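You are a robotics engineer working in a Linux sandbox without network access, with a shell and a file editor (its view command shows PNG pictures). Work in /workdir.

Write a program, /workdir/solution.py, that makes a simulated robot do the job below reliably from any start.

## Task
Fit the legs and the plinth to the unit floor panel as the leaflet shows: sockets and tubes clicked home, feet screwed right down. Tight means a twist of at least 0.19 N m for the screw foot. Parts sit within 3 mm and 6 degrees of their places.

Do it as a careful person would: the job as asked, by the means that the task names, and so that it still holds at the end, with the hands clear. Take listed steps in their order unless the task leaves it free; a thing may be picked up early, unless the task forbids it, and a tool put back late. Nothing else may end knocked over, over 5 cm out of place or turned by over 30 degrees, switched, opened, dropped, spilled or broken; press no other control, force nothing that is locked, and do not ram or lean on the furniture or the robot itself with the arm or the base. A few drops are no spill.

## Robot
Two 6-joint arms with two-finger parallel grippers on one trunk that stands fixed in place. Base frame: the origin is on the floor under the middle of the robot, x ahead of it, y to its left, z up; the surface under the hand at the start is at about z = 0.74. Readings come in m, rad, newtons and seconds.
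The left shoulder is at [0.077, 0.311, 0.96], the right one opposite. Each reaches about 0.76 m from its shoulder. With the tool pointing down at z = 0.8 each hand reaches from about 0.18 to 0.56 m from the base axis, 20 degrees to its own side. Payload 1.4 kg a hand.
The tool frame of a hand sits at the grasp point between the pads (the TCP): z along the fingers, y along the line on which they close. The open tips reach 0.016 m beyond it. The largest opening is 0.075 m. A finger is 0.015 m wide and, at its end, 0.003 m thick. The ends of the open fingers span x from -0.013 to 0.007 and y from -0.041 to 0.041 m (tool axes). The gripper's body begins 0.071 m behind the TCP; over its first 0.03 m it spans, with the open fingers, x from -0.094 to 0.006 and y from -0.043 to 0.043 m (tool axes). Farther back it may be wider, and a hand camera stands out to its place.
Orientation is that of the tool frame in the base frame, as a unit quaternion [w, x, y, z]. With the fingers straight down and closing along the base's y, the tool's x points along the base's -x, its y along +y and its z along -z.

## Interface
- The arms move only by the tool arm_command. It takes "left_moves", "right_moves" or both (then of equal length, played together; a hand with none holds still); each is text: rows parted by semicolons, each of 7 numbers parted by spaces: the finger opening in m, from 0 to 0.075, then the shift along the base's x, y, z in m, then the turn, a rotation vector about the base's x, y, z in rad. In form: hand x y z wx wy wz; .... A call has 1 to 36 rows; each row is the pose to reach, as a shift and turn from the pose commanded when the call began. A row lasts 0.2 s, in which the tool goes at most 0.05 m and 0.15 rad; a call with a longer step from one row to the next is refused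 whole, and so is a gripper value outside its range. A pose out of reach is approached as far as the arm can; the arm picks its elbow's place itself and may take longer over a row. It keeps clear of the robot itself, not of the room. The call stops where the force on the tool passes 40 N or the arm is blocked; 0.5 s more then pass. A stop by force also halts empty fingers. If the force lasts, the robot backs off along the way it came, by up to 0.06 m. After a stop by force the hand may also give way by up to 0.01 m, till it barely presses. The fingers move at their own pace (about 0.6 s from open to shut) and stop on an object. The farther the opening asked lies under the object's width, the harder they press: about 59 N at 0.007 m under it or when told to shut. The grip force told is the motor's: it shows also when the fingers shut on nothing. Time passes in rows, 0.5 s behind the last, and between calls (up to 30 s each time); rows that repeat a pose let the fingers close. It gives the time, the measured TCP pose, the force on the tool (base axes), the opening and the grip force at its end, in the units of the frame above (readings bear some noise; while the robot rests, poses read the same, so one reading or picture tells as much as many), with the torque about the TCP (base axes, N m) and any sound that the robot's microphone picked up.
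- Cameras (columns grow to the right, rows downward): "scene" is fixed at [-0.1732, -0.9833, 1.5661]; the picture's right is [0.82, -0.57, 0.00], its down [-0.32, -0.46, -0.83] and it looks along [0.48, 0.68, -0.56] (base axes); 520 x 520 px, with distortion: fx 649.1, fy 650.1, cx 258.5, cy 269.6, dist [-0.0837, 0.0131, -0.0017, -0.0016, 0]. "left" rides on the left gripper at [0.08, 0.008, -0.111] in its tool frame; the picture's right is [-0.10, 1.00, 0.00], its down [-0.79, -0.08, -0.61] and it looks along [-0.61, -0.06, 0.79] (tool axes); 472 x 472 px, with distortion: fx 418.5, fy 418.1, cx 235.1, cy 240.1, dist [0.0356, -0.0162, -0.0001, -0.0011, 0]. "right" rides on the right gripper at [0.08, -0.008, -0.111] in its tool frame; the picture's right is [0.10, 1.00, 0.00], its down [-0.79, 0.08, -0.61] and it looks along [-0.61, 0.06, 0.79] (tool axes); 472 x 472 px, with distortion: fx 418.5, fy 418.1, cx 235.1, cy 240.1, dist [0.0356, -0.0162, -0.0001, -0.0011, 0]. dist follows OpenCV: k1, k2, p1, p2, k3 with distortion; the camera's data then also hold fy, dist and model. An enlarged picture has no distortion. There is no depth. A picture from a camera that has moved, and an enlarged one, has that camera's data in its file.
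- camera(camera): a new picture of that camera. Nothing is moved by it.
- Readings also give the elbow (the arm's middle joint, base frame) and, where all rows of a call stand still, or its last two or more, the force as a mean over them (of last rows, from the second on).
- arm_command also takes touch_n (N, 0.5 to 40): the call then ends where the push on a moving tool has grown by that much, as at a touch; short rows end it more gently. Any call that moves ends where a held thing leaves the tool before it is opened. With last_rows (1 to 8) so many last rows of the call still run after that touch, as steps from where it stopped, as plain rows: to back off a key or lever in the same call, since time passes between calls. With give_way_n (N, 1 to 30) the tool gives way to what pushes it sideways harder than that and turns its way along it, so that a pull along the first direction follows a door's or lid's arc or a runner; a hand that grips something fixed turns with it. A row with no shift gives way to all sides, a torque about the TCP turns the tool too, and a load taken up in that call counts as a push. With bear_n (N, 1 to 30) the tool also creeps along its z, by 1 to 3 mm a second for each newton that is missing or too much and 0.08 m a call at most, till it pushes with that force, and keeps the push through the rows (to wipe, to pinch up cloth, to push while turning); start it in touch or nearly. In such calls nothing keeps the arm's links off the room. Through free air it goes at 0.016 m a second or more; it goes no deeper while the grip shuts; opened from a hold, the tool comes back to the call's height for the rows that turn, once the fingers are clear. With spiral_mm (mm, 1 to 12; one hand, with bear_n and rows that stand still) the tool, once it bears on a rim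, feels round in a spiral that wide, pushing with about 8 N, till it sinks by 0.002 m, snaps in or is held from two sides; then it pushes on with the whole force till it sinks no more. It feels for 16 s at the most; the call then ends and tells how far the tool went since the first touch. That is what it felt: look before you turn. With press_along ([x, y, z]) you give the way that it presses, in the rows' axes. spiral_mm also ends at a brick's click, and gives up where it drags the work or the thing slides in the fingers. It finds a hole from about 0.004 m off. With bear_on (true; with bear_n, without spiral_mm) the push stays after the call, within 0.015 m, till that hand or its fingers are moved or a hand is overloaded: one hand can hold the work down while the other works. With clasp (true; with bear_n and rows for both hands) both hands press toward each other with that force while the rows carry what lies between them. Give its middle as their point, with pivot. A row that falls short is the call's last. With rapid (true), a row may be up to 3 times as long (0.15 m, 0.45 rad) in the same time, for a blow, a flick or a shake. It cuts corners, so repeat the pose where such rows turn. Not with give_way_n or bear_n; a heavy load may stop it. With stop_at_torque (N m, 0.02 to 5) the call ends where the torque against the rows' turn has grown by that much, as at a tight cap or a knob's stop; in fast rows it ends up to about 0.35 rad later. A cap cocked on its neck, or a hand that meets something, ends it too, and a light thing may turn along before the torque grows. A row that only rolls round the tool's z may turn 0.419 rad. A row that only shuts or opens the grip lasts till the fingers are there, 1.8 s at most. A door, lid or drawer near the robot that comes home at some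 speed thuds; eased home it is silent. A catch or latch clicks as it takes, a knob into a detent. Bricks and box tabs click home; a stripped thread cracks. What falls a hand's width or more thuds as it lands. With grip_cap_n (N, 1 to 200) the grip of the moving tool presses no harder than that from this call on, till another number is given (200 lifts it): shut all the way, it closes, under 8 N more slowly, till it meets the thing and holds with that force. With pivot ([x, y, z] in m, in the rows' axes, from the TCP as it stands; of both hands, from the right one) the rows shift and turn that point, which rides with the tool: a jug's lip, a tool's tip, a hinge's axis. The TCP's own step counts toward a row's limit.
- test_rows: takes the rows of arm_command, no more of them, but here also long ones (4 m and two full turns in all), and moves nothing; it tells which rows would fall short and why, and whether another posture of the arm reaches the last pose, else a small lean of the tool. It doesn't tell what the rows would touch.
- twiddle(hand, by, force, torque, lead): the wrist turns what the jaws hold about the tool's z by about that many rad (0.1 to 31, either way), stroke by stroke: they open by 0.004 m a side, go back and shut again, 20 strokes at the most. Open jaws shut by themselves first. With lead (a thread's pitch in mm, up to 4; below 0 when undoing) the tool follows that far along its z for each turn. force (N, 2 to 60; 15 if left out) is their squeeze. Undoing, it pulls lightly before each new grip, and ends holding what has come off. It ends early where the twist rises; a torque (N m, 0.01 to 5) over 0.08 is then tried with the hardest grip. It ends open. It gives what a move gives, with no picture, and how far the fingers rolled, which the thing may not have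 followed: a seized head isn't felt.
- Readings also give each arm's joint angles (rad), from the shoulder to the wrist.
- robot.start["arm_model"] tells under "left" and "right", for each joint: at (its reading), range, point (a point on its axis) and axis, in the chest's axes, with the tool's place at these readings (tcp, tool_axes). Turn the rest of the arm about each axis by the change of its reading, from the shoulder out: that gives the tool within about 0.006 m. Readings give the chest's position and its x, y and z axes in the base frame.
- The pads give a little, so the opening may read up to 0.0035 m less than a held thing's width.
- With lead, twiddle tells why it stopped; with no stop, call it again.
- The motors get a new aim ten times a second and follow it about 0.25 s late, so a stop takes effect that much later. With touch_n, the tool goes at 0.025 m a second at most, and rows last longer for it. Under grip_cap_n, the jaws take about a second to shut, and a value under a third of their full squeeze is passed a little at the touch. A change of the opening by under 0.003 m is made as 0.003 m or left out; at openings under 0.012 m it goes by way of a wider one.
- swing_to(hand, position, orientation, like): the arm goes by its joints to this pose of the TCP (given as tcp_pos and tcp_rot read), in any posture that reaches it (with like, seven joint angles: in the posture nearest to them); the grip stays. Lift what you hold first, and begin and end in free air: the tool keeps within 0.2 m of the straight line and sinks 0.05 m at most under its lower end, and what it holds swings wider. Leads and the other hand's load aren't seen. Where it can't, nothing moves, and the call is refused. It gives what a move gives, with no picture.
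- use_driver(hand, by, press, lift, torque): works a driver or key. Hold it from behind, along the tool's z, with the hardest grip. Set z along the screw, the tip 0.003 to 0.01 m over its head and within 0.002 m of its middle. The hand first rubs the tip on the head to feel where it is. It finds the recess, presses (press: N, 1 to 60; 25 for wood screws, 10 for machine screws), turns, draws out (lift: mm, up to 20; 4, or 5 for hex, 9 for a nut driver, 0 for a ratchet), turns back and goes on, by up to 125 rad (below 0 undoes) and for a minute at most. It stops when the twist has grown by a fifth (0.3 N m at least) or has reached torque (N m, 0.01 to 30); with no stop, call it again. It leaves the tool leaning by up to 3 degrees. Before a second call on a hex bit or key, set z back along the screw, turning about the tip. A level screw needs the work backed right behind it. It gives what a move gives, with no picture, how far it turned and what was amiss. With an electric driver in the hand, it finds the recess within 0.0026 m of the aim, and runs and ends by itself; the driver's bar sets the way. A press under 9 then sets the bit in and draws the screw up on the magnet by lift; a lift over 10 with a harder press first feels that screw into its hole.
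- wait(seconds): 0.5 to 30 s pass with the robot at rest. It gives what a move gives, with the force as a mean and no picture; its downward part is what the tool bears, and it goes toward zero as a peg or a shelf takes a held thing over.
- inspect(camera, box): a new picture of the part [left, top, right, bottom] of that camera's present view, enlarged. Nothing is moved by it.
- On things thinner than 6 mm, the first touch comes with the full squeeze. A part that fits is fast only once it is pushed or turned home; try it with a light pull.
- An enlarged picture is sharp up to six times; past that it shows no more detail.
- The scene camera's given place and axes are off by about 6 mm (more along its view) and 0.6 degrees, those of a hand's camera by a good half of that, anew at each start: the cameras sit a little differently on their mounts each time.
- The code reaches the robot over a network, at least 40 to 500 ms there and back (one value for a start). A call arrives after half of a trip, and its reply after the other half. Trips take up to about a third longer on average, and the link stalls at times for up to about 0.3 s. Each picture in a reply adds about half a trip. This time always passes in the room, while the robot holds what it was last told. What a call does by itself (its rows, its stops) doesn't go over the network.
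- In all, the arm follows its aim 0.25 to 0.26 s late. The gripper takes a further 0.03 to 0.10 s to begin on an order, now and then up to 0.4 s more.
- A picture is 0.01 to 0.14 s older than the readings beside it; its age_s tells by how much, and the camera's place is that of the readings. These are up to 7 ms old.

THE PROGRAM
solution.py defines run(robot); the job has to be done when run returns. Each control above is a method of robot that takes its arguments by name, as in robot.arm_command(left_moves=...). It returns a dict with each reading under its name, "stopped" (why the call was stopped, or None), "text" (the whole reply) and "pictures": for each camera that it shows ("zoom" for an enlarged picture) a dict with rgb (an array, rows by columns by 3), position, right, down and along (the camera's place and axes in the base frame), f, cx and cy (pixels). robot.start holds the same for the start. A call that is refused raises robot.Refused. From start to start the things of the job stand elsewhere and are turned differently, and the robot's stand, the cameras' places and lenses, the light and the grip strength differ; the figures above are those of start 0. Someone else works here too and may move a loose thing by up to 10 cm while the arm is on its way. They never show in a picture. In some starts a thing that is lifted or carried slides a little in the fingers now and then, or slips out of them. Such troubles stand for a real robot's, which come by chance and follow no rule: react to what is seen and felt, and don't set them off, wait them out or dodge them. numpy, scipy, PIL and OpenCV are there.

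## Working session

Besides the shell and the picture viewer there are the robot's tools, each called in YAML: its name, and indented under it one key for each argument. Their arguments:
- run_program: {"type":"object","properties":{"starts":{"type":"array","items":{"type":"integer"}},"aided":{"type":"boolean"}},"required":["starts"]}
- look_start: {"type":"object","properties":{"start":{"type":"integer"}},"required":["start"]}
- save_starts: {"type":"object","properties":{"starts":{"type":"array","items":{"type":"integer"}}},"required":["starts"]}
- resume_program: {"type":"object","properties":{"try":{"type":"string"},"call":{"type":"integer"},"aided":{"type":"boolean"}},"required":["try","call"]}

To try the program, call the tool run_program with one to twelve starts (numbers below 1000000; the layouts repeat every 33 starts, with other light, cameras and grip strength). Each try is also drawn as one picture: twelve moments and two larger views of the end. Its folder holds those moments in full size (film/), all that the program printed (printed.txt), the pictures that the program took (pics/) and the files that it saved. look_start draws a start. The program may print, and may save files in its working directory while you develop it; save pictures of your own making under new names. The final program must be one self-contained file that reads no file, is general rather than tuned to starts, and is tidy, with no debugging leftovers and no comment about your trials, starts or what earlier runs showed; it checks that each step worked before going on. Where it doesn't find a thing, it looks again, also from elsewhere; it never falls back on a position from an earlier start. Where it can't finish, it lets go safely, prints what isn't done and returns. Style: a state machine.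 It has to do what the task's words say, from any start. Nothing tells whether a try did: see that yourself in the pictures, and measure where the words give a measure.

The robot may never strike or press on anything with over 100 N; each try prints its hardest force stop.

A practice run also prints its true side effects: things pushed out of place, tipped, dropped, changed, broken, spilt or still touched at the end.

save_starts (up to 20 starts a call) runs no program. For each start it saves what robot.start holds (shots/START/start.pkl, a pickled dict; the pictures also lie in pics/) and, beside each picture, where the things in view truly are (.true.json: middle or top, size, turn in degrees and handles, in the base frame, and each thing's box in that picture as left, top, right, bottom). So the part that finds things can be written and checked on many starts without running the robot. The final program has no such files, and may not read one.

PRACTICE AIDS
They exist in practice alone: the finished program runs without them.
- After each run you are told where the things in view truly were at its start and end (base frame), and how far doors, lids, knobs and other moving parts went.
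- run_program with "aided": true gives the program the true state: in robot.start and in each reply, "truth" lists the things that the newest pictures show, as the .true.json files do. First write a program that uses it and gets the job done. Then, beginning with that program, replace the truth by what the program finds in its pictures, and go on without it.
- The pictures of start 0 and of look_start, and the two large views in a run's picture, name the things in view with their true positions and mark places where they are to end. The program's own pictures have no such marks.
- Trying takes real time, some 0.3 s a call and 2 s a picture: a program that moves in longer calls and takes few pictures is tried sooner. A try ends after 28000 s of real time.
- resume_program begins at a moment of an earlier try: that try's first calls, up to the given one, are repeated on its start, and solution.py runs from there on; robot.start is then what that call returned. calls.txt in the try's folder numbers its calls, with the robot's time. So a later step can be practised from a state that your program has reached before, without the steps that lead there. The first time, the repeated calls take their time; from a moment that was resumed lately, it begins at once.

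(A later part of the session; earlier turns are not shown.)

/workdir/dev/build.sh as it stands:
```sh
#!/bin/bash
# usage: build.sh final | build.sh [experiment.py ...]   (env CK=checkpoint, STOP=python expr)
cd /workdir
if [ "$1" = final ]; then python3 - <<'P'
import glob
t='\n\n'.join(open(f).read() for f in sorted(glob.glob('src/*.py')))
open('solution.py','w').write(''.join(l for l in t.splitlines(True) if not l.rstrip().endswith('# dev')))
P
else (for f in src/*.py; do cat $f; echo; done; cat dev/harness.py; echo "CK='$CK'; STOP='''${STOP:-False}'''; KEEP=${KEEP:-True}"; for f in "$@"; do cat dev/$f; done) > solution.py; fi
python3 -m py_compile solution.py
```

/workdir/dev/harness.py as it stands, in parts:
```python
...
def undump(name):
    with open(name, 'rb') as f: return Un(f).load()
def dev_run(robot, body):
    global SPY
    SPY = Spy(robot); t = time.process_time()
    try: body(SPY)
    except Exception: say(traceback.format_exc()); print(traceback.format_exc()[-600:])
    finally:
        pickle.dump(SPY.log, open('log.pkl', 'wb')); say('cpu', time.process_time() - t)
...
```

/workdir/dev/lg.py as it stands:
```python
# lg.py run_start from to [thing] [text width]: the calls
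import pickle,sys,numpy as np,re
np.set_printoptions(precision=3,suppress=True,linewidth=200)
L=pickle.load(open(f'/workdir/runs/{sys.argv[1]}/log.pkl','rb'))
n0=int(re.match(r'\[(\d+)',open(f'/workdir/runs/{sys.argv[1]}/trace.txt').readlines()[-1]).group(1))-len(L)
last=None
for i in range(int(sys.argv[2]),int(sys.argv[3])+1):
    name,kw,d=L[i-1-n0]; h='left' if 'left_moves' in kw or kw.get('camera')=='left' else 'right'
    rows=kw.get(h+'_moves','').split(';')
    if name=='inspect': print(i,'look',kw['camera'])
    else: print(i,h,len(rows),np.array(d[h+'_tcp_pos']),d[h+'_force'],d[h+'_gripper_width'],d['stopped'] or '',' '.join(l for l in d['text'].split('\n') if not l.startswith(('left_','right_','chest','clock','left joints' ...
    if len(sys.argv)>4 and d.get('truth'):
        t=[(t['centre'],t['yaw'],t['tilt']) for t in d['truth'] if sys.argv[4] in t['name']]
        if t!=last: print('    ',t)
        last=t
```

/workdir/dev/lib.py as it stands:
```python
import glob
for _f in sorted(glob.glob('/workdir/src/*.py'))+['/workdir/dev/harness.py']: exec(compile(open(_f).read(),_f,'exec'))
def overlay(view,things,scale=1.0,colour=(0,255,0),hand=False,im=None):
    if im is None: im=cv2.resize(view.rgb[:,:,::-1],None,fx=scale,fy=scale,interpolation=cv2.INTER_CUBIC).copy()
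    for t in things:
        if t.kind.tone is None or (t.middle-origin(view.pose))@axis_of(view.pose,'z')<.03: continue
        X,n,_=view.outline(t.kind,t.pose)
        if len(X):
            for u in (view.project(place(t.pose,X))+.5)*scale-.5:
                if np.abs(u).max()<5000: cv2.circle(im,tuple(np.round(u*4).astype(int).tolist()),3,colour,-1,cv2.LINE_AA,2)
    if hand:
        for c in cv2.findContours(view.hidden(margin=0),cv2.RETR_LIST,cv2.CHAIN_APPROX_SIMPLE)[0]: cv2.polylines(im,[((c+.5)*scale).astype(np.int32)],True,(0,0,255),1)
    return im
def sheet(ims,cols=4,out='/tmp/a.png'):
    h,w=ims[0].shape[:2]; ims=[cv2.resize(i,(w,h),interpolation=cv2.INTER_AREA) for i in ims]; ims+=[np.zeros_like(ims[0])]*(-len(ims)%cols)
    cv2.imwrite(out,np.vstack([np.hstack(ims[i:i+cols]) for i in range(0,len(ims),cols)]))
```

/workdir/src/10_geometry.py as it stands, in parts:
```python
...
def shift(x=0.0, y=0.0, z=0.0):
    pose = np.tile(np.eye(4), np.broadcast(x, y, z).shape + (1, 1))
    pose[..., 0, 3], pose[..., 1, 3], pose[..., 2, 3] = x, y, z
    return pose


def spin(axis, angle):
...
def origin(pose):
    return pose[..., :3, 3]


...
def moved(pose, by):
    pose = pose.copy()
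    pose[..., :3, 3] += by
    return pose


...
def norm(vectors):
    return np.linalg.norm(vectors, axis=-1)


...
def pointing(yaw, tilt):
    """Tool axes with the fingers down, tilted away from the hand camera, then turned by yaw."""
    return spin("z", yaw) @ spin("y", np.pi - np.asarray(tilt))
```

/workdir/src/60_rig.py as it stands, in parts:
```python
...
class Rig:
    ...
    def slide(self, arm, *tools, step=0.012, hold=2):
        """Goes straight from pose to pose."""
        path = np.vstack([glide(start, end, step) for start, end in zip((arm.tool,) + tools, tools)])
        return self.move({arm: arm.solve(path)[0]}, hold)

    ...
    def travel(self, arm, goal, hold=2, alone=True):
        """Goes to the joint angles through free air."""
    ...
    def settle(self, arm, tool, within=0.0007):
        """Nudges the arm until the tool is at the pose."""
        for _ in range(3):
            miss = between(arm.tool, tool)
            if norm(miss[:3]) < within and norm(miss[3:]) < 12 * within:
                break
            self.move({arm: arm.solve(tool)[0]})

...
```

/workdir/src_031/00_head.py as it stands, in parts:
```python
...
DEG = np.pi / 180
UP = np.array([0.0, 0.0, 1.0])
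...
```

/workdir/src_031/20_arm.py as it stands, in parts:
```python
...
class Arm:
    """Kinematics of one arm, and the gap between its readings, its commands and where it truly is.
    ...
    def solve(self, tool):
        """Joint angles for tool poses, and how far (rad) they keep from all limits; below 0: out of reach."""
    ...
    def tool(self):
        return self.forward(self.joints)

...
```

```bash
cd /workdir; cat dev/s.sh; cut -c1-170 runs/032_start29/trace.txt | grep -v "press\|  panel\|in hand" | head -150
```

```text
#!/bin/bash
# s.sh run_start from to [grep -v pattern]
awk -v a=$2 -v b=$3 '{n=substr($1,2)+0} n>=a&&n<=b' /workdir/runs/$1/trace.txt | grep -Ev "${4:-XXXX}" | cut -c1-${W:-125}
[116 187s] MOVE socket 0 left [0.49 0.26 0.77] 0 tilt 20 final 1.1000
[118 191s]   relocate socket [-0. -1.  0. 10.  6. -0.] 99 0.9700
[120 195s]   reach [-0.1 -0.7 -0.1  0.3 -0.3 -1.9]
[121 197s]   shut 0.0408 [ 0.4 -0.4 -0.1  1.7 -2.5  3. ] [-1.2  0.4  2.9]
[124 200s]   fitting tilt 21
[128 209s]   sight side seat 51 0.9800 held 14 0.7000 [-0.1 -0.2  0. ] meas [ 1.1  0.  -1.9] upd [ 1.1 -1.6 -0.8] sd [0.7 2.5 1.5]
[128 209s]   sight own  seat 49 0.9600 held 69 0.7800 [0.2 0.2 0. ] meas [-2.1  3.9  0.6] upd [-0.1  2.7 -1.6] sd [0.6 0.6 0.7]
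[131 214s]   sight side seat 36 1.0000 held 14 0.4100 [-0.  -0.2  0. ] meas [-1.3 -1.3 -0.1] upd [-0.5 -0.1 -0.1] sd [0.5 0.6 0.6]
[131 214s]   peck aim [0.5 0.1] at [0.1 3.8] sunk -1.9000 [ 0.4 -0.7  7. ]
[133 216s]   sight side seat 34 0.9700 held 12 0.3500 [-0.1 -0.1  0. ] meas [-0.9 -2.4 -1.2] upd [-0.3 -0.5 -0.6] sd [0.5 0.7 0.6]
[133 216s]   slide aim [ 0.7 -4.4] at [ 7.  -2.2] sunk -1.8000 [-6.9  4.4  3.2]
[135 219s]   sight side seat 34 0.9700 held 12 0.3600 [-0.1 -0.1 -0. ] meas [-1.4 -1.1 -1.4] upd [-0.6 -0.4 -0.4] sd [0.5 0.8 0.6]
[135 219s]   slide aim [-7.3 -1.6] at [ 8.3 -1.8] sunk -0.9000 [11.1 -4.9  1.2]
[137 222s]   sight side seat 34 0.9400 held 12 0.3500 [-0.  -0.2  0. ] meas [-0.6 -0.3 -0.8] upd [-0.2 -0.2 -0.2] sd [0.5 0.8 0.6]
[137 222s]   slide aim [-16.8   0.6] at [-1.9 -0.5] sunk 1.0000 [ 4.5 -1.6 -0.1]
[140 227s]   peck aim [ 0.3 -1.1] at [-0.8 -0.6] sunk 8.7000 [1.1 0.1 3.2]
[143 231s]   ! arm_command None | heard: snap
[148 237s]   TRUE leg socket [-0.5 -1.5  0. ] yaw -20 tilt 0 panel [0.49, -0.05] -97.0000
[148 237s] MOVE socket 1 right [ 0.49 -0.36  0.77] 1 tilt 10 final 0.4000
[151 248s]   relocate socket [  1.   1.  -1. -11.   1.   0.] 92 0.9800
[153 252s]   reach [-0.2 -0.4 -0.4 -2.  -2.7 -2.8]
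[154 254s]   shut 0.0400 [-0.4 -0.8 -0.8 -0.9 -1.9 -4. ] [-1.9 -0.3  1.6]
[157 257s]   fitting tilt 10
[161 266s]   sight side seat 72 0.7400 held 10 0.3800 [ 0.1 -0.1 -0. ] meas [ 0.9 -1.8 -2.5] upd [ 1.   0.9 -1.5] sd [0.8 3.3 1.2]
[161 266s]   sight own  seat 12 0.3500 held 74 0.8700 [ 0.1 -0.1  0. ] meas [-3.3 -6.7  1.4] upd [0. 0. 0.] sd [0.8 3.3 1.2]
[164 270s]   sight side seat 52 0.8000 held 16 0.5000 [-0.1 -0.3  0. ] meas [-2.  -1.7 -2.1] upd [-1.2  0.8 -0.5] sd [0.6 2.7 1.1]
[164 270s]   peck aim [ 1.2 -0.8] at [ 3.6 -3.8] sunk 0.1000 [2.5 0.6 5.8]
[166 272s]   sight side seat 52 0.8000 held 19 0.5800 [-0.1 -0.2  0. ] meas [ 0.1 -1.9 -1.5] upd [ 0.   0.2 -0.2] sd [0.6 1.9 0.8]
[166 272s]   slide aim [-3.3  4.1] at [ 4.5 -3.3] sunk -0.1000 [10.8  1.8  3.2]
[168 275s]   sight side seat 52 0.8000 held 16 0.4700 [-0.  -0.2  0. ] meas [-0.6 -2.3 -0.9] upd [-0.3 -0.2 -0.1] sd [0.6 1.6 0.7]
[168 275s]   slide aim [-8.5  8.5] at [ 3.2 -1. ] sunk -0.6000 [10.5  0.1  2.3]
[170 278s]   sight side seat 52 0.8000 held 18 0.5000 [-0.  -0.2 -0. ] meas [ 0.3 -2.8 -0.2] upd [ 0.2 -0.6  0.2] sd [0.6 1.4 0.7]
[170 278s]   slide aim [-13.3  10.6] at [ 3.6 -1.5] sunk -0.9000 [ 9.  -0.4  9.1]
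[173 283s]   peck aim [-1.  1.] at [-1.8 -2.3] sunk 8.2000 [ 2.3 -0.9  2.8]
[176 287s]   ! arm_command None | heard: snap
[181 292s]   TRUE leg socket [ 0.  -0.8  0. ] yaw 40 tilt 0 panel [0.49, -0.05] -97.0000
[181 292s] MOVE socket 2 left [0.49 0.18 0.77] 0 tilt 5 final 0.2000
[184 301s]   relocate socket [-0. -0. -1.  3. -1. -0.] 89 0.9400
[186 305s]   reach [ 0.9  0.   0.9 -1.6 -2.1 -8.3]
[187 306s]   shut 0.0393 [ 0.9 -0.1  0.9 -2.7 -1.8 -8.4] [ 1.5 -1.5  2.9]
[190 310s]   fitting tilt 6
[194 319s]   sight side seat 52 0.7800 held 11 0.3500 [ 0.  -0.2 -0. ] meas [1.5 2.8 0.7] upd [1.5 2.5 0.7] sd [1.4 3.  1.3]
[194 319s]   sight own  seat 68 0.9300 held 79 0.9200 [0.1 0.1 0. ] meas [-0.3 -0.9 -0.7] upd [-0.6 -0.6 -0. ] sd [0.6 0.6 0.7]
[197 323s]   sight side seat 22 0.6300 held 13 0.4500 [-0.1  0.  -0. ] meas [ 1.4 -2.5 -1.9] upd [ 0.7 -0.5 -1.2] sd [0.6 0.7 0.6]
[197 323s]   peck aim [-0.7  0.5] at [-0.1  2.3] sunk -1.0000 [ 2.9 -1.4  6.6]
[198 325s]   slide aim [-0.9 -3.8] at [ 0.2 -1.5] sunk 10.3000 [-6.4  4.9  0.8]
[202 331s]   ! arm_command None | heard: snap
[207 337s]   TRUE leg socket [ 0.4 -0.3  0. ] yaw -6 tilt 0 panel [0.49, -0.05] -97.0000
[207 337s] MOVE socket 3 right [ 0.49 -0.27  0.77] 0 tilt 0 final 0.2000
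[210 346s]   relocate socket [-0. -2. -1. -4. -2.  0.] 91 0.9700
[212 350s]   reach [-0.3  0.6  0.5 -0.  -1.  -2. ]
[213 352s]   shut 0.0410 [-0.4  0.8  0.5  2.2 -0.8  1.1] [-0.9 -0.2  2.8]
[216 355s]   fitting tilt 0
[220 364s]   sight side seat 50 0.7500 held 10 0.3300 [-0. -0.  0.] meas [-0.9 -0.2 -0.9] upd [-0.6  0.7 -0.5] sd [1.3 2.9 1.4]
[220 364s]   sight own  seat 25 1.0000 held 81 0.9900 [ 0.   0.1 -0. ] meas [ 0.8 -2.1 -0.4] upd [ 0.6 -0.2 -0. ] sd [0.6 1.8 1. ]
[223 368s]   sight side seat 26 0.6300 held 11 0.3800 [ 0.2 -0.   0. ] meas [ 1.5  0.7 -2.7] upd [ 0.8 -0.  -1.2] sd [0.6 1.6 0.9]
[223 368s]   peck aim [-0.8  0. ] at [0.8 0.5] sunk 1.4000 [-1.2 -0.1  5.5]
[224 370s]   slide aim [-2.7 -2.6] at [0.3 0.2] sunk 10.3000 [-1.7  2.   3.7]
[227 374s]   ! arm_command None | heard: snap
[232 380s]   TRUE leg socket [0.9 0.3 0. ] yaw 31 tilt 0 panel [0.49, -0.05] -97.0000
[232 380s] MOVE tube 0 left [0.4  0.19 0.79] 0 tilt 20 final 1.7000
[235 392s]   relocate tube [-2. -0. -1.  3.  3. -0.] 66 0.8700
[235 392s]   ends [0.4  0.19 0.79] 22.9000
[238 398s]   reach [ 0.2 -1.2  0.8 -5.9 -4.7 -0.2]
[239 399s]   shut 0.0307 [ 0.2 -1.2  0.8 -5.9 -4.7 -0.2] [0.3 1.  1.2]
[242 402s]   fitting tilt 20
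[246 414s]   sight side seat 58 0.9200 held 41 0.7200 [-0.5 -0.1  0. ] meas [2.1 2.8 1.3] upd [2.  2.8 1.3] sd [3.1 1.1 1.2]
[246 414s]   sight own  seat 41 0.9500 held 21 0.9500 [ 0.   0.1 -0. ] meas [-4.3 -0.8 -1.5] upd [-3.6 -1.1  1.1] sd [1.2 0.7 0.8]
[249 418s]   sight side seat 39 0.8900 held 34 0.8300 [ 0.2  0.  -0. ] meas [ 2.4  0.3 -4.4] upd [ 0.  -0.2 -1.1] sd [1.2 0.6 0.8]
[249 418s]   peck aim [-0.   0.2] at [ 2.4 -2.3] sunk 3.1000 [10.5 -1.9  0.7]
[251 420s]   sight side seat 38 0.8100 held 37 0.9000 [0.1 0.  0. ] meas [ 1.2  1.3 -2.9] upd [-0.1  0.4 -0.7] sd [1.2 0.6 0.8]
[251 420s]   slide aim [-3.4  3.4] at [ 2.5 -1.4] sunk 2.5000 [10.5 -3.9  1.3]
[253 422s]   sight side seat 38 0.8300 held 37 0.9000 [ 0.1 -0.   0. ] meas [ 1.4  1.3 -2.5] upd [-0.1  0.4 -0.5] sd [1.2 0.6 0.7]
[253 422s]   slide aim [-7.   4.9] at [ 2.1 -0.7] sunk 2.7000 [10.6 -3.5  0.6]
[254 425s]   slide aim [-10.4   6. ] at [-1.1  0.5] sunk 6.9000 [ 8.5 -3.  -2.2]
[257 429s]   ! arm_command None | heard: snap
[262 435s]   TRUE leg tube [-0.5 -1.5  0.2] yaw 47 tilt 0 panel [0.49, -0.05] -97.0000
[262 435s] MOVE tube 1 right [ 0.36 -0.28  0.76] 90 tilt 40 ('rest', array([ 0.36, -0.55,  0.74]), 0) 1.5000
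[265 448s]   relocate tube [ -1.   1.  -6. -16. -19.  36.] 96 0.7300
[265 448s]   ends [ 0.36 -0.28  0.75] 3.3000
[268 454s]   reach [ 0.   1.3 -1.1  6.2  2.3 -0.2]
[269 455s]   shut 0.0310 [ 0.   1.3 -1.1  6.2  2.3 -0.2] [ 1.7 -3.4 -0.3]
[276 468s]   down [  2.1  -3.1   0.2 -13.9 -13.4  -2.5] [-0.3 -0.6  3.7]
[279 472s] MOVE tube 1 right [ 0.36 -0.55  0.79] 0 tilt 10 final 0.5000
[281 477s]   relocate tube [ -0.   1.   1. -15.  11.   0.] 117 1.0000
[281 477s]   ends [ 0.36 -0.55  0.79] 8.0000
[283 481s]   reach [ 0.4  0.1 -0.1  0.1 -4.3 -1.9]
[284 482s]   shut 0.0310 [ 1.   0.  -0.4 -0.2 -4.1  1.1] [-1.9  2.5  2.8]
[287 486s]   fitting tilt 10
[291 496s]   sight side seat 35 0.5800 held 38 0.9700 [-0.   0.1 -0. ] meas [ 2.9  0.5 -1.2] upd [ 3.   1.2 -0.8] sd [0.7 2.9 1.4]
[291 496s]   sight own  seat 70 0.9900 held 29 0.7800 [0.2 0.  0. ] meas [-2.1 -3.1 -0.1] upd [-0.6 -2.4 -1.1] sd [0.6 0.6 0.8]
[294 500s]   sight side seat 32 0.7100 held 14 0.7000 [ 0. -0.  0.] meas [-1.4  2.9  1.1] upd [-0.9 -0.2 -0. ] sd [0.5 0.7 0.8]
[294 500s]   peck aim [0.9 0.2] at [ 3.9 -3.6] sunk -0.6000 [9.9 1.9 3.4]
[296 503s]   sight side seat 32 0.7100 held 13 0.6500 [ 0.  -0.1 -0. ] meas [-0.5  2.9  1. ] upd [-0.4  0.  -0. ] sd [0.5 0.8 0.7]
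[296 503s]   slide aim [-3.7  4.9] at [ 4.3 -4.1] sunk 0.4000 [10.7  0.3  3.6]
[298 505s]   sight side seat 35 0.8500 held 8 0.4000 [ 0.  -0.1 -0. ] meas [-0.8  2.7  0.9] upd [-0.5  0.1 -0. ] sd [0.6 0.9 0.7]
[298 505s]   slide aim [-8.8 10. ] at [-0.5  3.2] sunk 4.8000 [8.3 0.3 0.6]
[301 510s]   ! arm_command None | heard: snap
[306 516s]   TRUE leg tube [ 0.  -0.8  0.2] yaw -66 tilt 0 panel [0.49, -0.05] -97.0000
[306 516s] MOVE tube 2 left [0.35 0.21 0.76] 90 tilt 40 ('rest', array([0.36, 0.45, 0.74]), 0) 1.8000
[309 528s]   relocate tube [-1. -5. -1. 12. -0. -1.] 116 0.7800
[309 528s]   ends [0.35 0.2  0.75] 10.0000
[312 533s]   reach [ 0.9 -0.6 -0.4  2.7 -2.4 -3.2]
[313 534s]   shut 0.0310 [-1.2  0.9  0.2  5.2  3.3 -2.3] [ 2.6 -4.7  0.3]
[320 548s]   down [  3.9   2.4   0.4   7.6 -21.5   0.8] [ 0.1 -2.5  4.5]
[323 552s] MOVE tube 2 left [0.37 0.45 0.79] 0 tilt 10 final 0.3000
[325 557s]   relocate tube [ 1.  1.  0. 20.  8.  0.] 119 1.0000
[325 557s]   ends [0.37 0.45 0.79] 14.7000
[327 561s]   reach [-0.1 -0.3 -0.2  2.   1.4 -1.3]
[328 562s]   shut 0.0310 [ 0.1 -0.6 -0.2  0.   0.5 -1.7] [-0.6  0.3  2.4]
[331 566s]   fitting tilt 10
[335 575s]   sight side seat 47 0.7700 held 42 1.0000 [0.1 0.2 0. ] meas [ 1.2  2.  -0.1] upd [0.8 1.  0.2] sd [1.3 3.  1.1]
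[335 575s]   sight own  seat 69 0.9700 held 30 0.9100 [ 0.  -0.1 -0. ] meas [ 0.8  2.2 -0.4] upd [ 0.8  2.1 -0.7] sd [0.6 0.6 0.7]
[338 579s]   sight side seat 37 0.8000 held 17 0.8500 [-0.1 -0.1  0. ] meas [-1.6 -1.5  2.1] upd [-0.5  0.3  0.1] sd [0.5 0.7 0.8]
[338 579s]   peck aim [ 0.5 -0.3] at [-0.6  4.3] sunk -0.9000 [ 3.5 -0.6  9.2]
[339 581s]   slide aim [ 1.3 -6.3] at [-0.5 -3.4] sunk 10.0000 [-3.   2.2  0.5]
[343 587s]   ! arm_command None | heard: snap
[348 593s]   TRUE leg tube [ 0.4 -0.3  0.2] yaw 245 tilt 0 panel [0.49, -0.05] -97.0000
[348 593s] DRAG right [ 0.427 -0.28   0.78 ] [ 0.389 -0.281  0.78 ]
[352 614s]   reach [ 0.1  0.2  0.9  1.5 -3.1  1. ]
[383 664s]   former [('tube', np.float64(0.37))]
[383 664s]   ends [ 0.4  -0.28  0.75] 3.9000
[383 664s] survey 13 0 missing [('tube', 90)]
[383 664s] MOVE tube 3 right [ 0.4  -0.28  0.75] 90 tilt 20 ('rest', array([ 0.48, -0.05,  0.76]), 0) 2.3000
[386 677s]   relocate tube [ 0.  6. -5. -1. -4.  5.] 123 0.9100
[386 677s]   ends [ 0.4  -0.27  0.75] 3.9000
[392 686s]   reach [-1.2 -0.9  8.6 -8.6  9.8 -0.1]
[398 694s]   reach [-1.7 -0.2  8.7 -7.2  9.1  2. ]
[404 702s]   reach [-1.1 -1.4  7.9 -3.8  7.2 -1.5]
[405 704s] SETBACK take something is in the right hand's way
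[410 715s]   find_panel 2 [-0.2  1.2  0.   0.   0.  -0.5] 0.8200
[414 725s]   ! arm_command None | right hand out of reach, approached as far as the arm can: row 7 (row 7: the arm would meet the robot's body; short by 0.021 m and 0.105
[438 762s] SETBACK survey no free way for the left arm
[444 780s]   find_panel 2 [ 0.7  0.5  0.   0.   0.  -0.2] 0.7800
[472 826s]   former [('tube', np.float64(0.41))]
[472 826s]   ends [ 0.4  -0.28  0.76] 7.6000
[472 826s] survey 13 0 missing [('tube', 90)]
[472 826s] MOVE tube 3 right [ 0.4  -0.28  0.76] 90 tilt 20 ('rest', array([ 0.36, -0.55,  0.74]), 0) 2.3000
[475 839s]   relocate tube [ 1.  5. -5.  1. 11.  2.] 126 0.8500
[475 839s]   ends [ 0.4  -0.27  0.75] 7.6000
[480 847s]   reach [ 0.8 -0.2  8.1 -1.7 -1.7 -0.4]
[486 855s]   reach [-1.2  0.1  8.1 -1.6  4.3  1.5]
[492 863s]   reach [-0.4 -0.9  8.4 -2.4 -0.1 -1.3]
[493 864s] SETBACK take something is in the right hand's way
[499 879s]   find_panel 2 [-0.7  0.3  0.   0.   0.  -0.9] 0.9000
[525 923s]   former [('tube', np.float64(0.51))]
[525 923s]   ends [ 0.4  -0.28  0.76] 8.4000
[525 923s] survey 12 0 missing [('tube', 90)]
[525 923s] MOVE tube 3 right [ 0.4  -0.28  0.76] 90 tilt 20 ('rest', array([ 0.36, -0.55,  0.74]), 0) 2.3000
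[528 936s]   relocate tube [ 0.  6. -5. -1.  4.  3.] 123 0.9300
```

```bash
cd /workdir/runs/032_start29; cat ../../dev/see.py; ls v_*; python3 ../../dev/see.py 4 330 v_0128_side.pkl v_0131_side.pkl v_0161_side.pkl v_0194_side.pkl v_0246_side.pkl v_0249_side.pkl v_0291_side.pkl v_0294_side.pkl v_0265_relocate.pkl v_0309_relocate.pkl v_0386_relocate.pkl v_0475_relocate.pkl
```

```text
# see.py cols size files... : crops of kept views around the first thing
exec(open('/workdir/dev/lib.py').read())
cols=int(sys.argv[1]); size=float(sys.argv[2]); ims=[]
for f in sys.argv[3:]:
    v,things=undump(f); im=overlay(v,things,2,hand=True)
    if size:
        p=things[0].middle; c=v.project(p[None])[0]; h=size/2*v.focal/norm(p-origin(v.pose)); im=cv2.warpAffine(im,np.float32([[100/h,0,200-200*c[0]/h],[0,100/h,200-200*c[1]/h]]),(400,400))
    else: im=cv2.resize(im,(472,472),interpolation=cv2.INTER_AREA)
    cv2.putText(im,f.split('runs/')[-1][:-4],(2,14),0,.45,(0,0,255)); ims.append(im)
sheet(ims,cols)
v_0118_relocate.pkl
v_0124_hand.pkl
v_0127_hand.pkl
v_0128_own.pkl
v_0128_side.pkl
v_0131_side.pkl
v_0133_side.pkl
v_0135_side.pkl
v_0137_side.pkl
v_0151_relocate.pkl
v_0157_hand.pkl
v_0160_hand.pkl
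v_0161_own.pkl
v_0161_side.pkl
v_0164_side.pkl
v_0166_side.pkl
v_0168_side.pkl
v_0170_side.pkl
v_0184_relocate.pkl
v_0190_hand.pkl
v_0193_hand.pkl
v_0194_own.pkl
v_0194_side.pkl
v_0197_side.pkl
v_0210_relocate.pkl
v_0216_hand.pkl
v_0219_hand.pkl
v_0220_own.pkl
v_0220_side.pkl
v_0223_side.pkl
v_0235_relocate.pkl
v_0242_hand.pkl
v_0245_hand.pkl
v_0246_own.pkl
v_0246_side.pkl
v_0249_side.pkl
v_0251_side.pkl
v_0253_side.pkl
v_0265_relocate.pkl
v_0272_hand.pkl
v_0274_hand.pkl
v_0281_relocate.pkl
v_0287_hand.pkl
v_0290_hand.pkl
v_0291_own.pkl
v_0291_side.pkl
v_0294_side.pkl
v_0296_side.pkl
v_0298_side.pkl
v_0309_relocate.pkl
v_0316_hand.pkl
v_0318_hand.pkl
v_0325_relocate.pkl
v_0331_hand.pkl
v_0334_hand.pkl
v_0335_own.pkl
v_0335_side.pkl
v_0338_side.pkl
v_0386_relocate.pkl
v_0410_wide0.pkl
v_0410_wide1.pkl
v_0444_wide0.pkl
v_0444_wide1.pkl
v_0475_relocate.pkl
v_0499_wide0.pkl
v_0499_wide1.pkl
v_0528_relocate.pkl
v_0530_relocate.pkl
v_0541_wide0.pkl
v_0541_wide1.pkl
v_0570_relocate.pkl
v_0594_wide0.pkl
v_0594_wide1.pkl
v_0627_relocate.pkl
v_0633_hand.pkl
v_0635_hand.pkl
v_0642_relocate.pkl
v_0648_hand.pkl
v_0651_hand.pkl
v_0652_own.pkl
v_0652_side.pkl
v_0655_side.pkl
v_0657_side.pkl
```

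View /tmp/a.png

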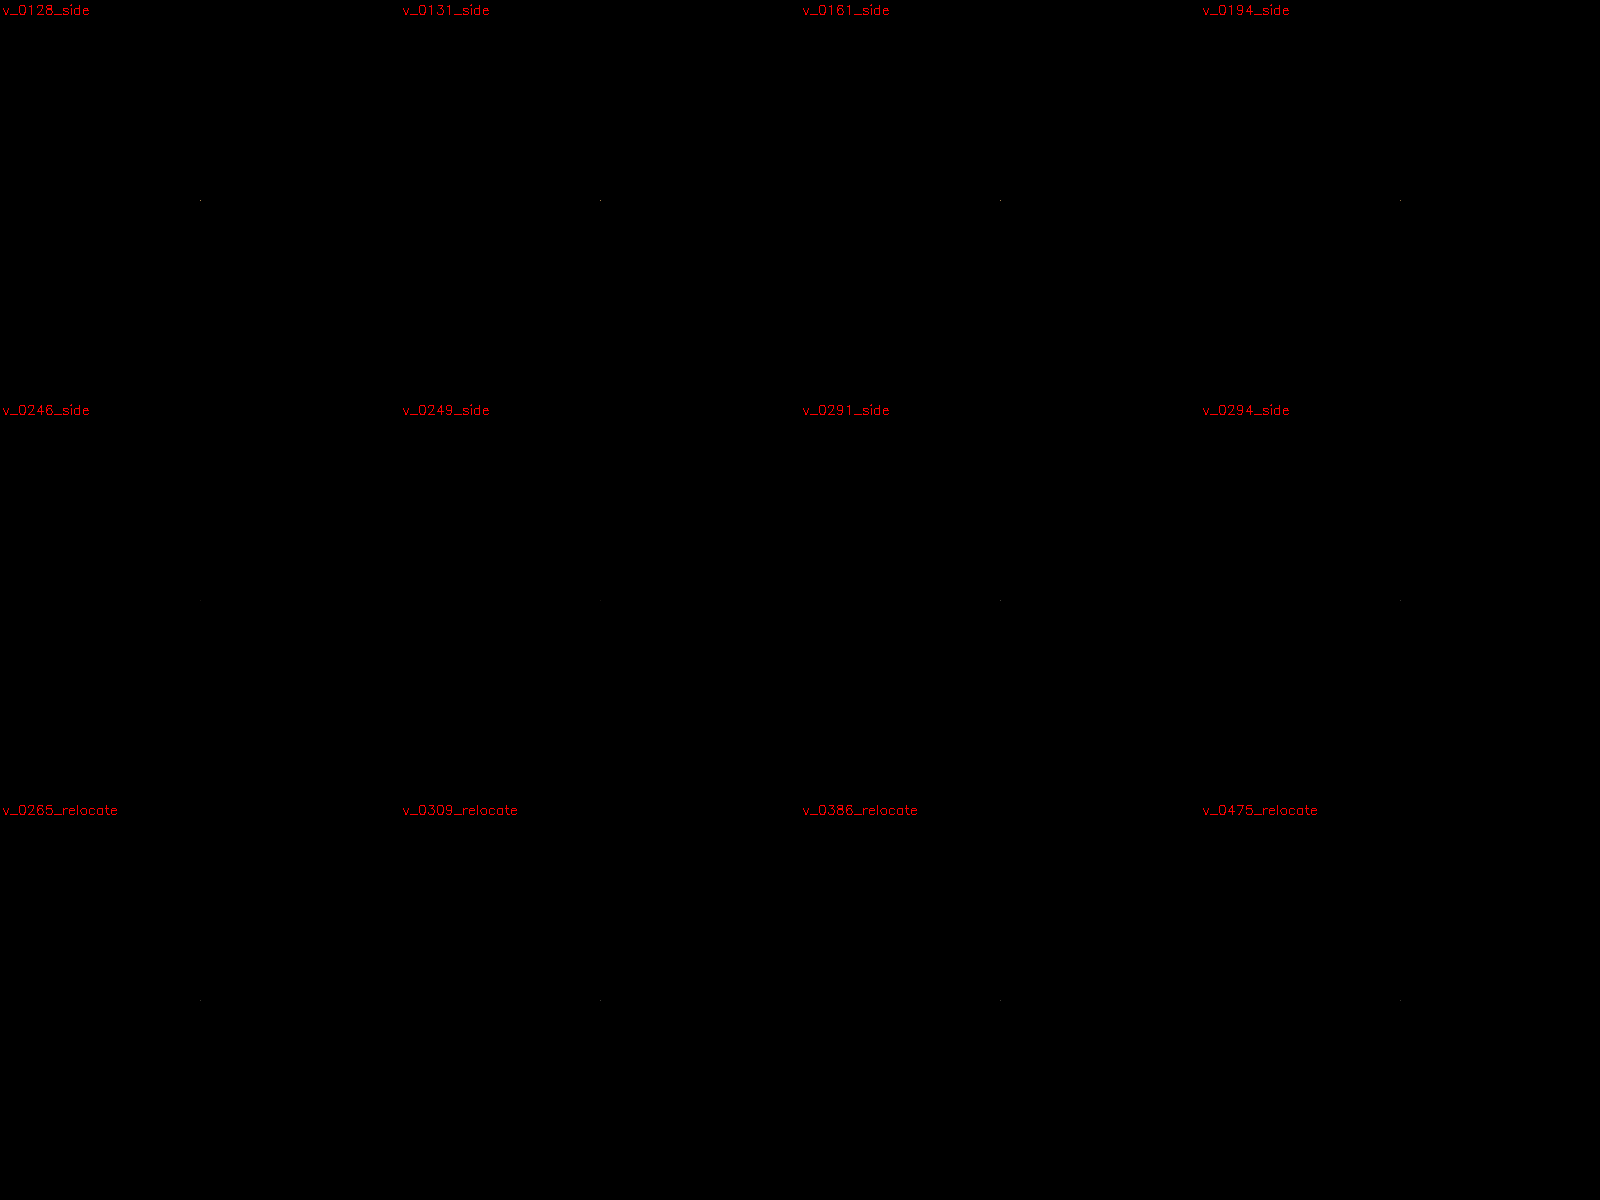

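```bash
cd /workdir/runs/032_start29; python3 ../../dev/see.py 4 0 v_0128_side.pkl v_0131_side.pkl v_0161_side.pkl v_0194_side.pkl v_0246_side.pkl v_0294_side.pkl v_0265_relocate.pkl v_0386_relocate.pkl
```

```text
(no output)
```

View /tmp/a.png

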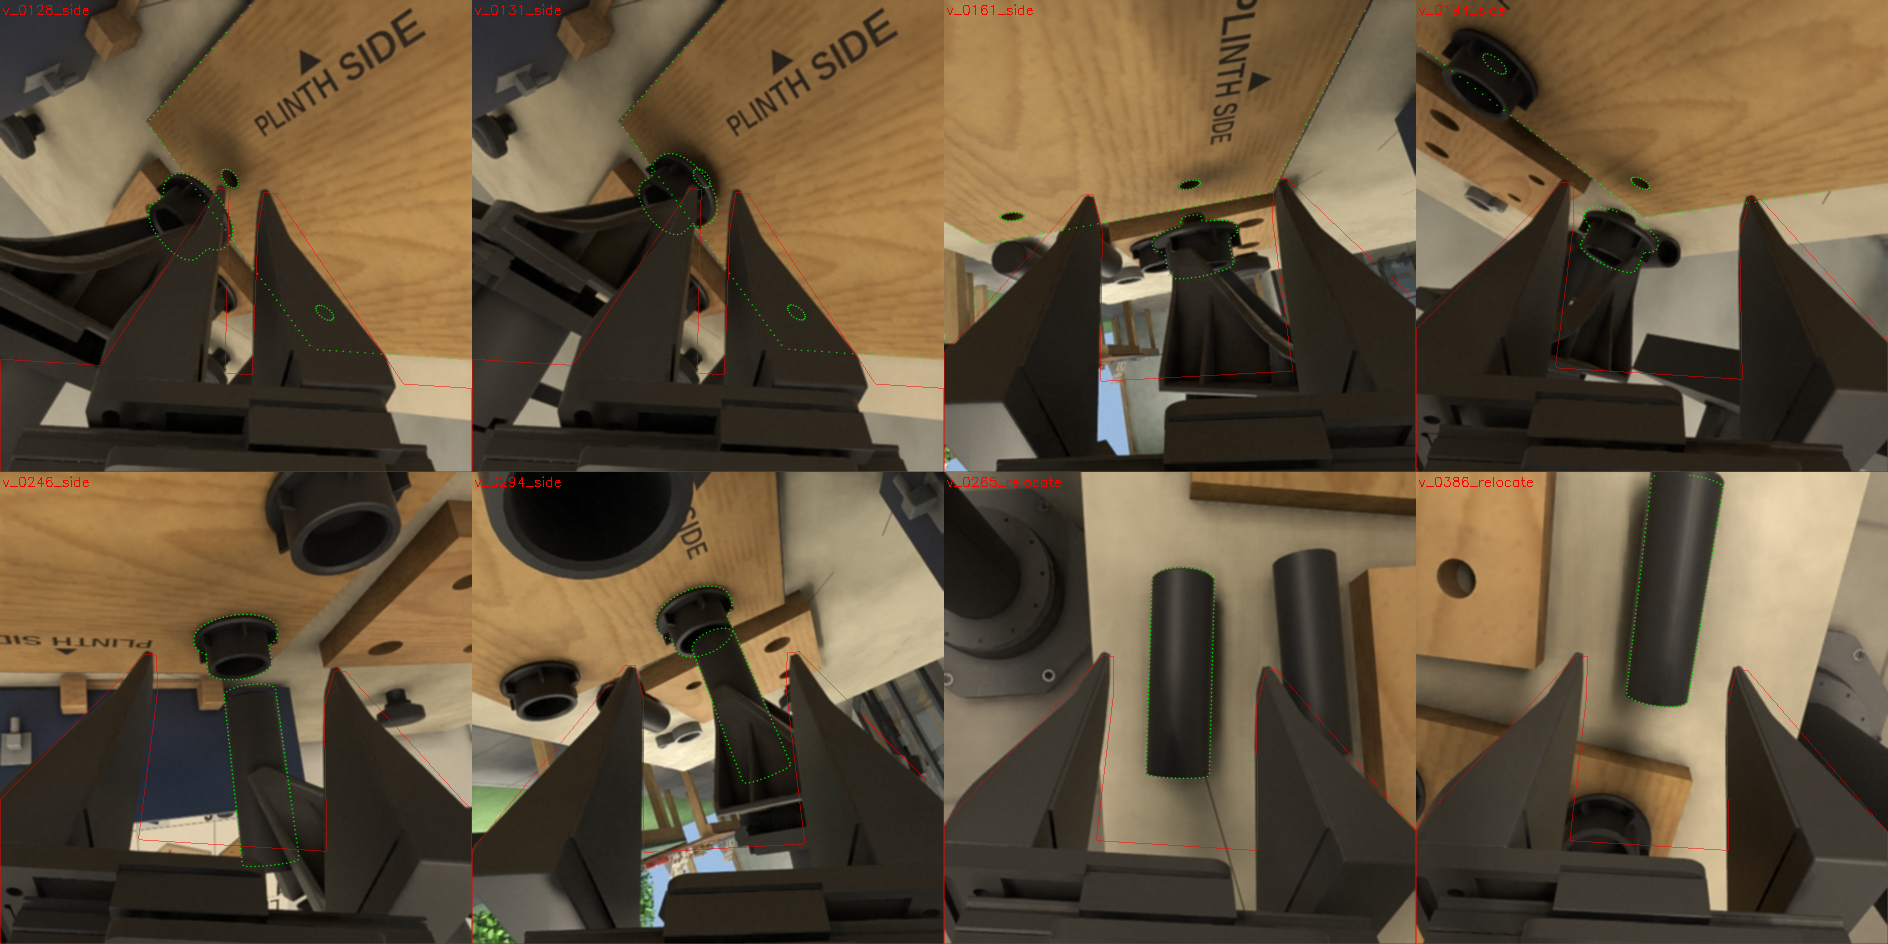

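```bash
cd /workdir; W=260 dev/s.sh 032_start29 410 440; dev/s.sh 032_start29 528 700 "press|  panel|in hand|sight"; python3 dev/lg.py 032_start29 412 417 | cut -c1-250
```

```text
[410 715s]   find_panel 2 [-0.2  1.2  0.   0.   0.  -0.5] 0.8200
[414 725s]   ! arm_command None | right hand out of reach, approached as far as the arm can: row 7 (row 7: the arm would meet the robot's body; short by 0.021 m and 0.105 rad)
[438 762s] SETBACK survey no free way for the left arm
[528 936s]   relocate tube [ 0.  6. -5. -1.  4.  3.] 123 0.9300
[528 936s]   ends [ 0.4  -0.27  0.75] 8.4000
[528 936s] MOVE tube 3 right [ 0.4  -0.27  0.75] 90 tilt 1 ('rest', array([ 0.41, -0.37,  0.76]), 90) 3.2000
[530 954s]   relocate tube [ -1.  -7.   1. -29.   1.  -6.] 126 0.9900
[530 954s]   ends [ 0.4  -0.28  0.75] 8.4000
[533 960s]   reach [-1.2  0.7  0.  -1.3  3.5 -0.1]
[534 961s]   shut 0.0307 [-0.8  0.7  0.  -1.5  1.6 -0.1] [0.2 0.6 2.9]
[536 963s]   ! arm_command stopped in row 1 (right hand): the held thing left the tool; the commanded pose is now the measure
[536 963s] SETBACK take a part slipped out of the right hand
[541 976s]   find_panel 2 [ 0.8  0.1  0.   0.   0.  -0.1] 0.9600
[567 1022s]   former []
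[567 1022s]   ends [ 0.4  -0.28  0.75] 5.2000
[567 1022s] survey 12 0 missing [('tube', 90)]
[567 1022s] MOVE tube 3 right [ 0.4  -0.28  0.75] 90 tilt 20 ('rest', array([ 0.5 , -0.53,  0.74]), 0) 2.2000
[570 1035s]   relocate tube [ 0.  6. -5. -6. 20.  1.] 124 0.9200
[570 1035s]   ends [ 0.4  -0.28  0.75] 5.2000
[575 1043s]   reach [-0.2 -0.7  8.5 -3.2 -1.1  0.3]
[581 1051s]   reach [ 0.4 -0.2  8.4 -3.3  1.7  0.2]
[587 1059s]   reach [-0.7 -0.6  8.  -2.8  2.7  0.7]
[588 1060s] SETBACK take something is in the right hand's way
[594 1074s]   find_panel 2 [0.2 1.  0.  0.  0.  3.5] 0.7700
[614 1106s]   ! arm_command None | right hand out of reach, approached as far as the arm can: row 12 (row 12: the arm would m
[616 1108s]   ! arm_command None | right hand out of reach, approached as far as the arm can: row 3 (row 3: the arm would mee
[624 1121s]   former [('tube', np.float64(0.46))]
[624 1121s]   ends [ 0.4  -0.28  0.76] 7.0000
[624 1121s] survey 14 0 missing [('tube', 90)]
[624 1121s] MOVE tube 3 right [ 0.4  -0.28  0.76] 90 tilt 30 ('rest', array([ 0.36, -0.37,  0.74]), 0) 2.1000
[627 1133s]   relocate tube [ 0.  1. -1. -0. -2. -2.] 84 0.7600
[627 1133s]   ends [ 0.4  -0.28  0.76] 7.0000
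[629 1137s]   reach [  0.4  -1.   -0.8  -3.6  -3.  -10.4]
[630 1138s]   shut 0.0305 [  0.9  -0.9  -0.9  -3.2  -6.  -12.2] [0.7 1.1 3.7]
[637 1151s]   down [ 0.3 -0.3 -0.2  1.1 -7.4  3.9] [-2.3  2.4  5.4]
[640 1155s] MOVE tube 3 right [ 0.36 -0.37  0.79] 0 tilt 0 final 0.1000
[642 1162s]   relocate tube [  3.  -1.  -0. -14.  -3.   0.] 100 0.9900
[642 1162s]   ends [ 0.37 -0.37  0.79] 12.2000
[644 1166s]   reach [-0.4 -0.6  0.7 -0.4  3.2  7.1]
[645 1167s]   shut 0.0310 [ 0.5 -0.8  0.9 -1.4 -1.8  7.1] [ 2.4 -0.5  4.3]
[648 1170s]   fitting tilt 0
[655 1185s]   peck aim [0. 0.] at [-0.3 -4.4] sunk -0.5000 [1.9 0.5 7.1]
[657 1187s]   slide aim [0.4 5.9] at [-0.2 -3.8] sunk -0.2000 [-5.6 -4.7  6.5]
[658 1190s]   slide aim [ 0.7 11.1] at [-0.8  2.1] sunk 9.4000 [-4.  -4.8  0.6]
[661 1194s]   ! arm_command None | heard: snap
[666 1199s]   TRUE leg tube [-0.1  0.2  0.2] yaw -62 tilt 0 panel [0.49, -0.05] -97.0000
[666 1199s] MOVE clip 0 left [0.5  0.4  0.75] 0 tilt 0 ('rest', array([0.35, 0.21, 0.74]), 0) 1.8000
[666 1199s] cpu 93.3301
412 right 6 [ 0.297 -0.285  0.948] [1.1, -0.5, 1.9] 0.053  
413 look right
414 right 9 [ 0.16  -0.271  0.95 ] [1.9, -2.6, 1.7] 0.053  right hand out of reach, approached as far as the arm can: row 7 (row 7: the arm would meet the robo
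415 look right
416 right 8 [ 0.227 -0.304  0.978] [-2.6, 1.5, -3.6] 0.053  
417 look right
```

```bash
cd /workdir; cat > dev/x20.py <<'P'
RELAX=[None]
_aims=Arm.aims
def aims2(self,path):
    aims,lags=_aims(self,path)
    if RELAX[0] is not None:
        joints=np.vstack([self.joints,path]); still=np.abs(joints-joints[0]).max(0)<RELAX[0]
        lags[1:,still]=0; aims[1:,still]=self.read[still]
    return aims,lags
Arm.aims=aims2
def body(robot):
    job,robot.n0=undump('/workdir/runs/031_start29/ck_0116_choose.pkl'); rig=job.rig; rng=np.random.default_rng(1); res={}
    for arm,pos,tilt in ((rig.arms[0],(.44,-.14,.93),.1),(rig.arms[1],(.54,.07,.93),.45)):
        T=shift(*pos)@pointing(np.arctan2(pos[1]-arm.base[1],pos[0]-arm.base[0]),tilt); tip=shift(z=.04)
        rig.travel(arm,arm.solve(T)[0]); TH=np.array([.09,.06,.06,.15,.18,.4])*DEG
        for k in range(12):
          for name in 'ABCDEF':
            RELAX[0]=None; arm.push=None; n=robot.n
            rig.slide(arm,moved(T,np.r_[rng.normal(0,.02,2),.05]),moved(T,.024*UP))
            G=moved(T,np.r_[rng.normal(0,.002,2),0]); at=lambda h: moved(G,h*UP)
            RELAX[0]=TH if name in 'CDF' else None
            rig.slide(arm,at(.008),step=.01)
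            if name in 'CE': rig.settle(arm,at(.008))
            arm.push=np.zeros(6)
            if name in 'BD':
                for h in (.004,.001): rig.slide(arm,at(h),step=.004)
            rig.slide(arm,at(-.002),step=.004)
            e=(origin(arm.tool@tip)-origin(at(-.002)@tip))@spin('z',arm.joints[0])[:3,:3]*1e3
            res.setdefault((arm.name,name),[]).append(np.r_[e,robot.n-n,(arm.joints-arm.solve(at(-.002))[0])/DEG])
    for k,v in res.items():
        v=np.array(v); print(k,'mean',v[:,:3].mean(0).round(1),'rms',np.sqrt((v[:,:3]**2).mean(0)).round(1),'in1.6',(norm(v[:,:2])<1.6).mean().round(2),'calls',v[:,3].mean().round(1),np.sqrt((v[:,4:]**2).mean(0)).round(2))
def run(robot): dev_run(robot, body)
P
dev/build.sh x20.py
```

```text
(no output)
```

resume_program:
  try: "031_start29"
  call: 116

```text
start 29: the program ran to its end; ended at 1349 s after 656 calls; force stops 0; side effects: none; picture: runs/033_start29/film.png
truly, at the start (base frame, m): unit floor panel middle [0.49, -0.05, 0.749], turned -97.0 degrees; plinth clip middle [0.496, 0.391, 0.748], turned 140.0 degrees; short navy plinth middle [0.681, -0.009, 0.805], turned -96.0 degrees; leg socket middle [0.481, 0.259, 0.768], turned -90.0 degrees; leg tube middle [0.337, 0.204, 0.756], turned 87.0 degrees; screw foot middle [0.745, 0.297, 0.76], turned 88.0 degrees; leg socket middle [0.481, -0.271, 0.768], turned -90.0 degrees; leg tube middle [0.346, -0.284, 0.756], turned 85.0 degrees; screw foot middle [0.568, -0.437, 0.76], turned -110.0 degrees; leg socket middle [0.481, 0.171, 0.768], turned -90.0 degrees; leg tube middle [0.388, 0.183, 0.79], turned -92.0 degrees; screw foot middle [0.381, 0.329, 0.76], turned -4.0 degrees; leg socket middle [0.481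, -0.359, 0.768], turned -90.0 degrees; leg tube middle [0.414, -0.279, 0.756], turned -89.0 degrees; screw foot middle [0.753, -0.215, 0.76], turned 155.0 degrees; leg parts holder middle [0.525, -0.315, 0.751], turned -90.0 degrees
truly, at the end (base frame, m): unit floor panel middle [0.49, -0.05, 0.749], turned -97.0 degrees; plinth clip middle [0.496, 0.391, 0.748], turned 140.0 degrees; plinth clip middle [0.396, -0.443, 0.748], turned 73.0 degrees; short navy plinth middle [0.681, -0.009, 0.805], turned -96.0 degrees; leg socket middle [0.481, 0.259, 0.768], turned -90.0 degrees; leg tube middle [0.337, 0.204, 0.756], turned 87.0 degrees; screw foot middle [0.745, 0.297, 0.76], turned 88.0 degrees; leg socket middle [0.481, -0.271, 0.768], turned -90.0 degrees; leg tube middle [0.346, -0.284, 0.756], turned 85.0 degrees; screw foot middle [0.568, -0.437, 0.76], turned -110.0 degrees; leg socket middle [0.481, 0.171, 0.768], turned -90.0 degrees; leg tube middle [0.388, 0.183, 0.79], turned -92.0 degrees; screw foot middle [0.381, 0.329, 0.76], turned -4.0 degrees; leg socket middle [0.481, -0.359, 0.768], turned -90.0 degrees; leg tube middle [0.414, -0.279, 0.756], turned -89.0 degrees; screw foot middle [0.753, -0.215, 0.76], turned 155.0 degrees
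('right', 'A') mean [-0.2 -0.1 -0.3] rms [1.  0.6 1.7] in1.6 0.75 calls 3.0 [0.09 0.19 0.49 0.33 0.13 0.11]
('right', 'B') mean [0.3 0.4 0.6] rms [0.7 0.8 1.2] in1.6 0.83 calls 5.0 [0.08 0.17 0.34 0.29 0.19 0.09]
('right', 'C') mean [ 0.6 -0.1  1.7] rms [1.  0.7 2.3] in1.6 0.75 calls 5.6 [0.09 0.16 0.43 0.36 0.11 0.15]
('right', 'D') mean [ 0.1  0.2 -0.1] rms [0.8 0.8 1.4] in1.6 0.92 calls 5.0 [0.1  0.14 0.4  0.3  0.1  0.27]
('right', 'E') mean [ 0.3 -0.1  1.2] rms [1.3 1.  1.7] in1.6 0.67 calls 5.4 [0.13 0.15 0.29 0.21 0.06 0.1 ]
('right', 'F') mean [ 0.1 -0.3 -0.1] rms [0.6 1.  1. ] in1.6 0.83 calls 3.0 [0.11 0.13 0.31 0.2  0.09 0.19]
('left', 'A') mean [ 0.2 -0.1  0.8] rms [0.8 0.7 2.4] in1.6 0.92 calls 3.0 [0.09 0.22 0.58 0.41 0.12 0.18]
('left', 'B') mean [ 0.4 -0.5  0.6] rms [1.1 0.8 1.8] in1.6 0.67 calls 5.0 [0.06 0.21 0.38 0.34 0.12 0.2 ]
('left', 'C') mean [ 0.5 -0.2  0.4] rms [1.  0.7 2.4] in1.6 0.83 calls 5.7 [0.07 0.28 0.62 0.44 0.1  0.21]
('left', 'D') mean [-0.2 -0.4  0.3] rms [1.  1.1 1.3] in1.6 0.58 calls 5.0 [0.1  0.28 0.63 0.45 0.12 0.15]
('left', 'E') mean [ 0.  -0.2 -0.1] rms [1.3 0.8 1.9] in1.6 0.75 calls 5.7 [0.07 0.23 0.44 0.22 0.1  0.17]
('left', 'F') mean [ 0.1 -0.3  0.1] rms [0.7 1.1 1.6] in1.6 0.67 calls 3.0 [0.1  0.22 0.56 0.38 0.11 0.24]
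```

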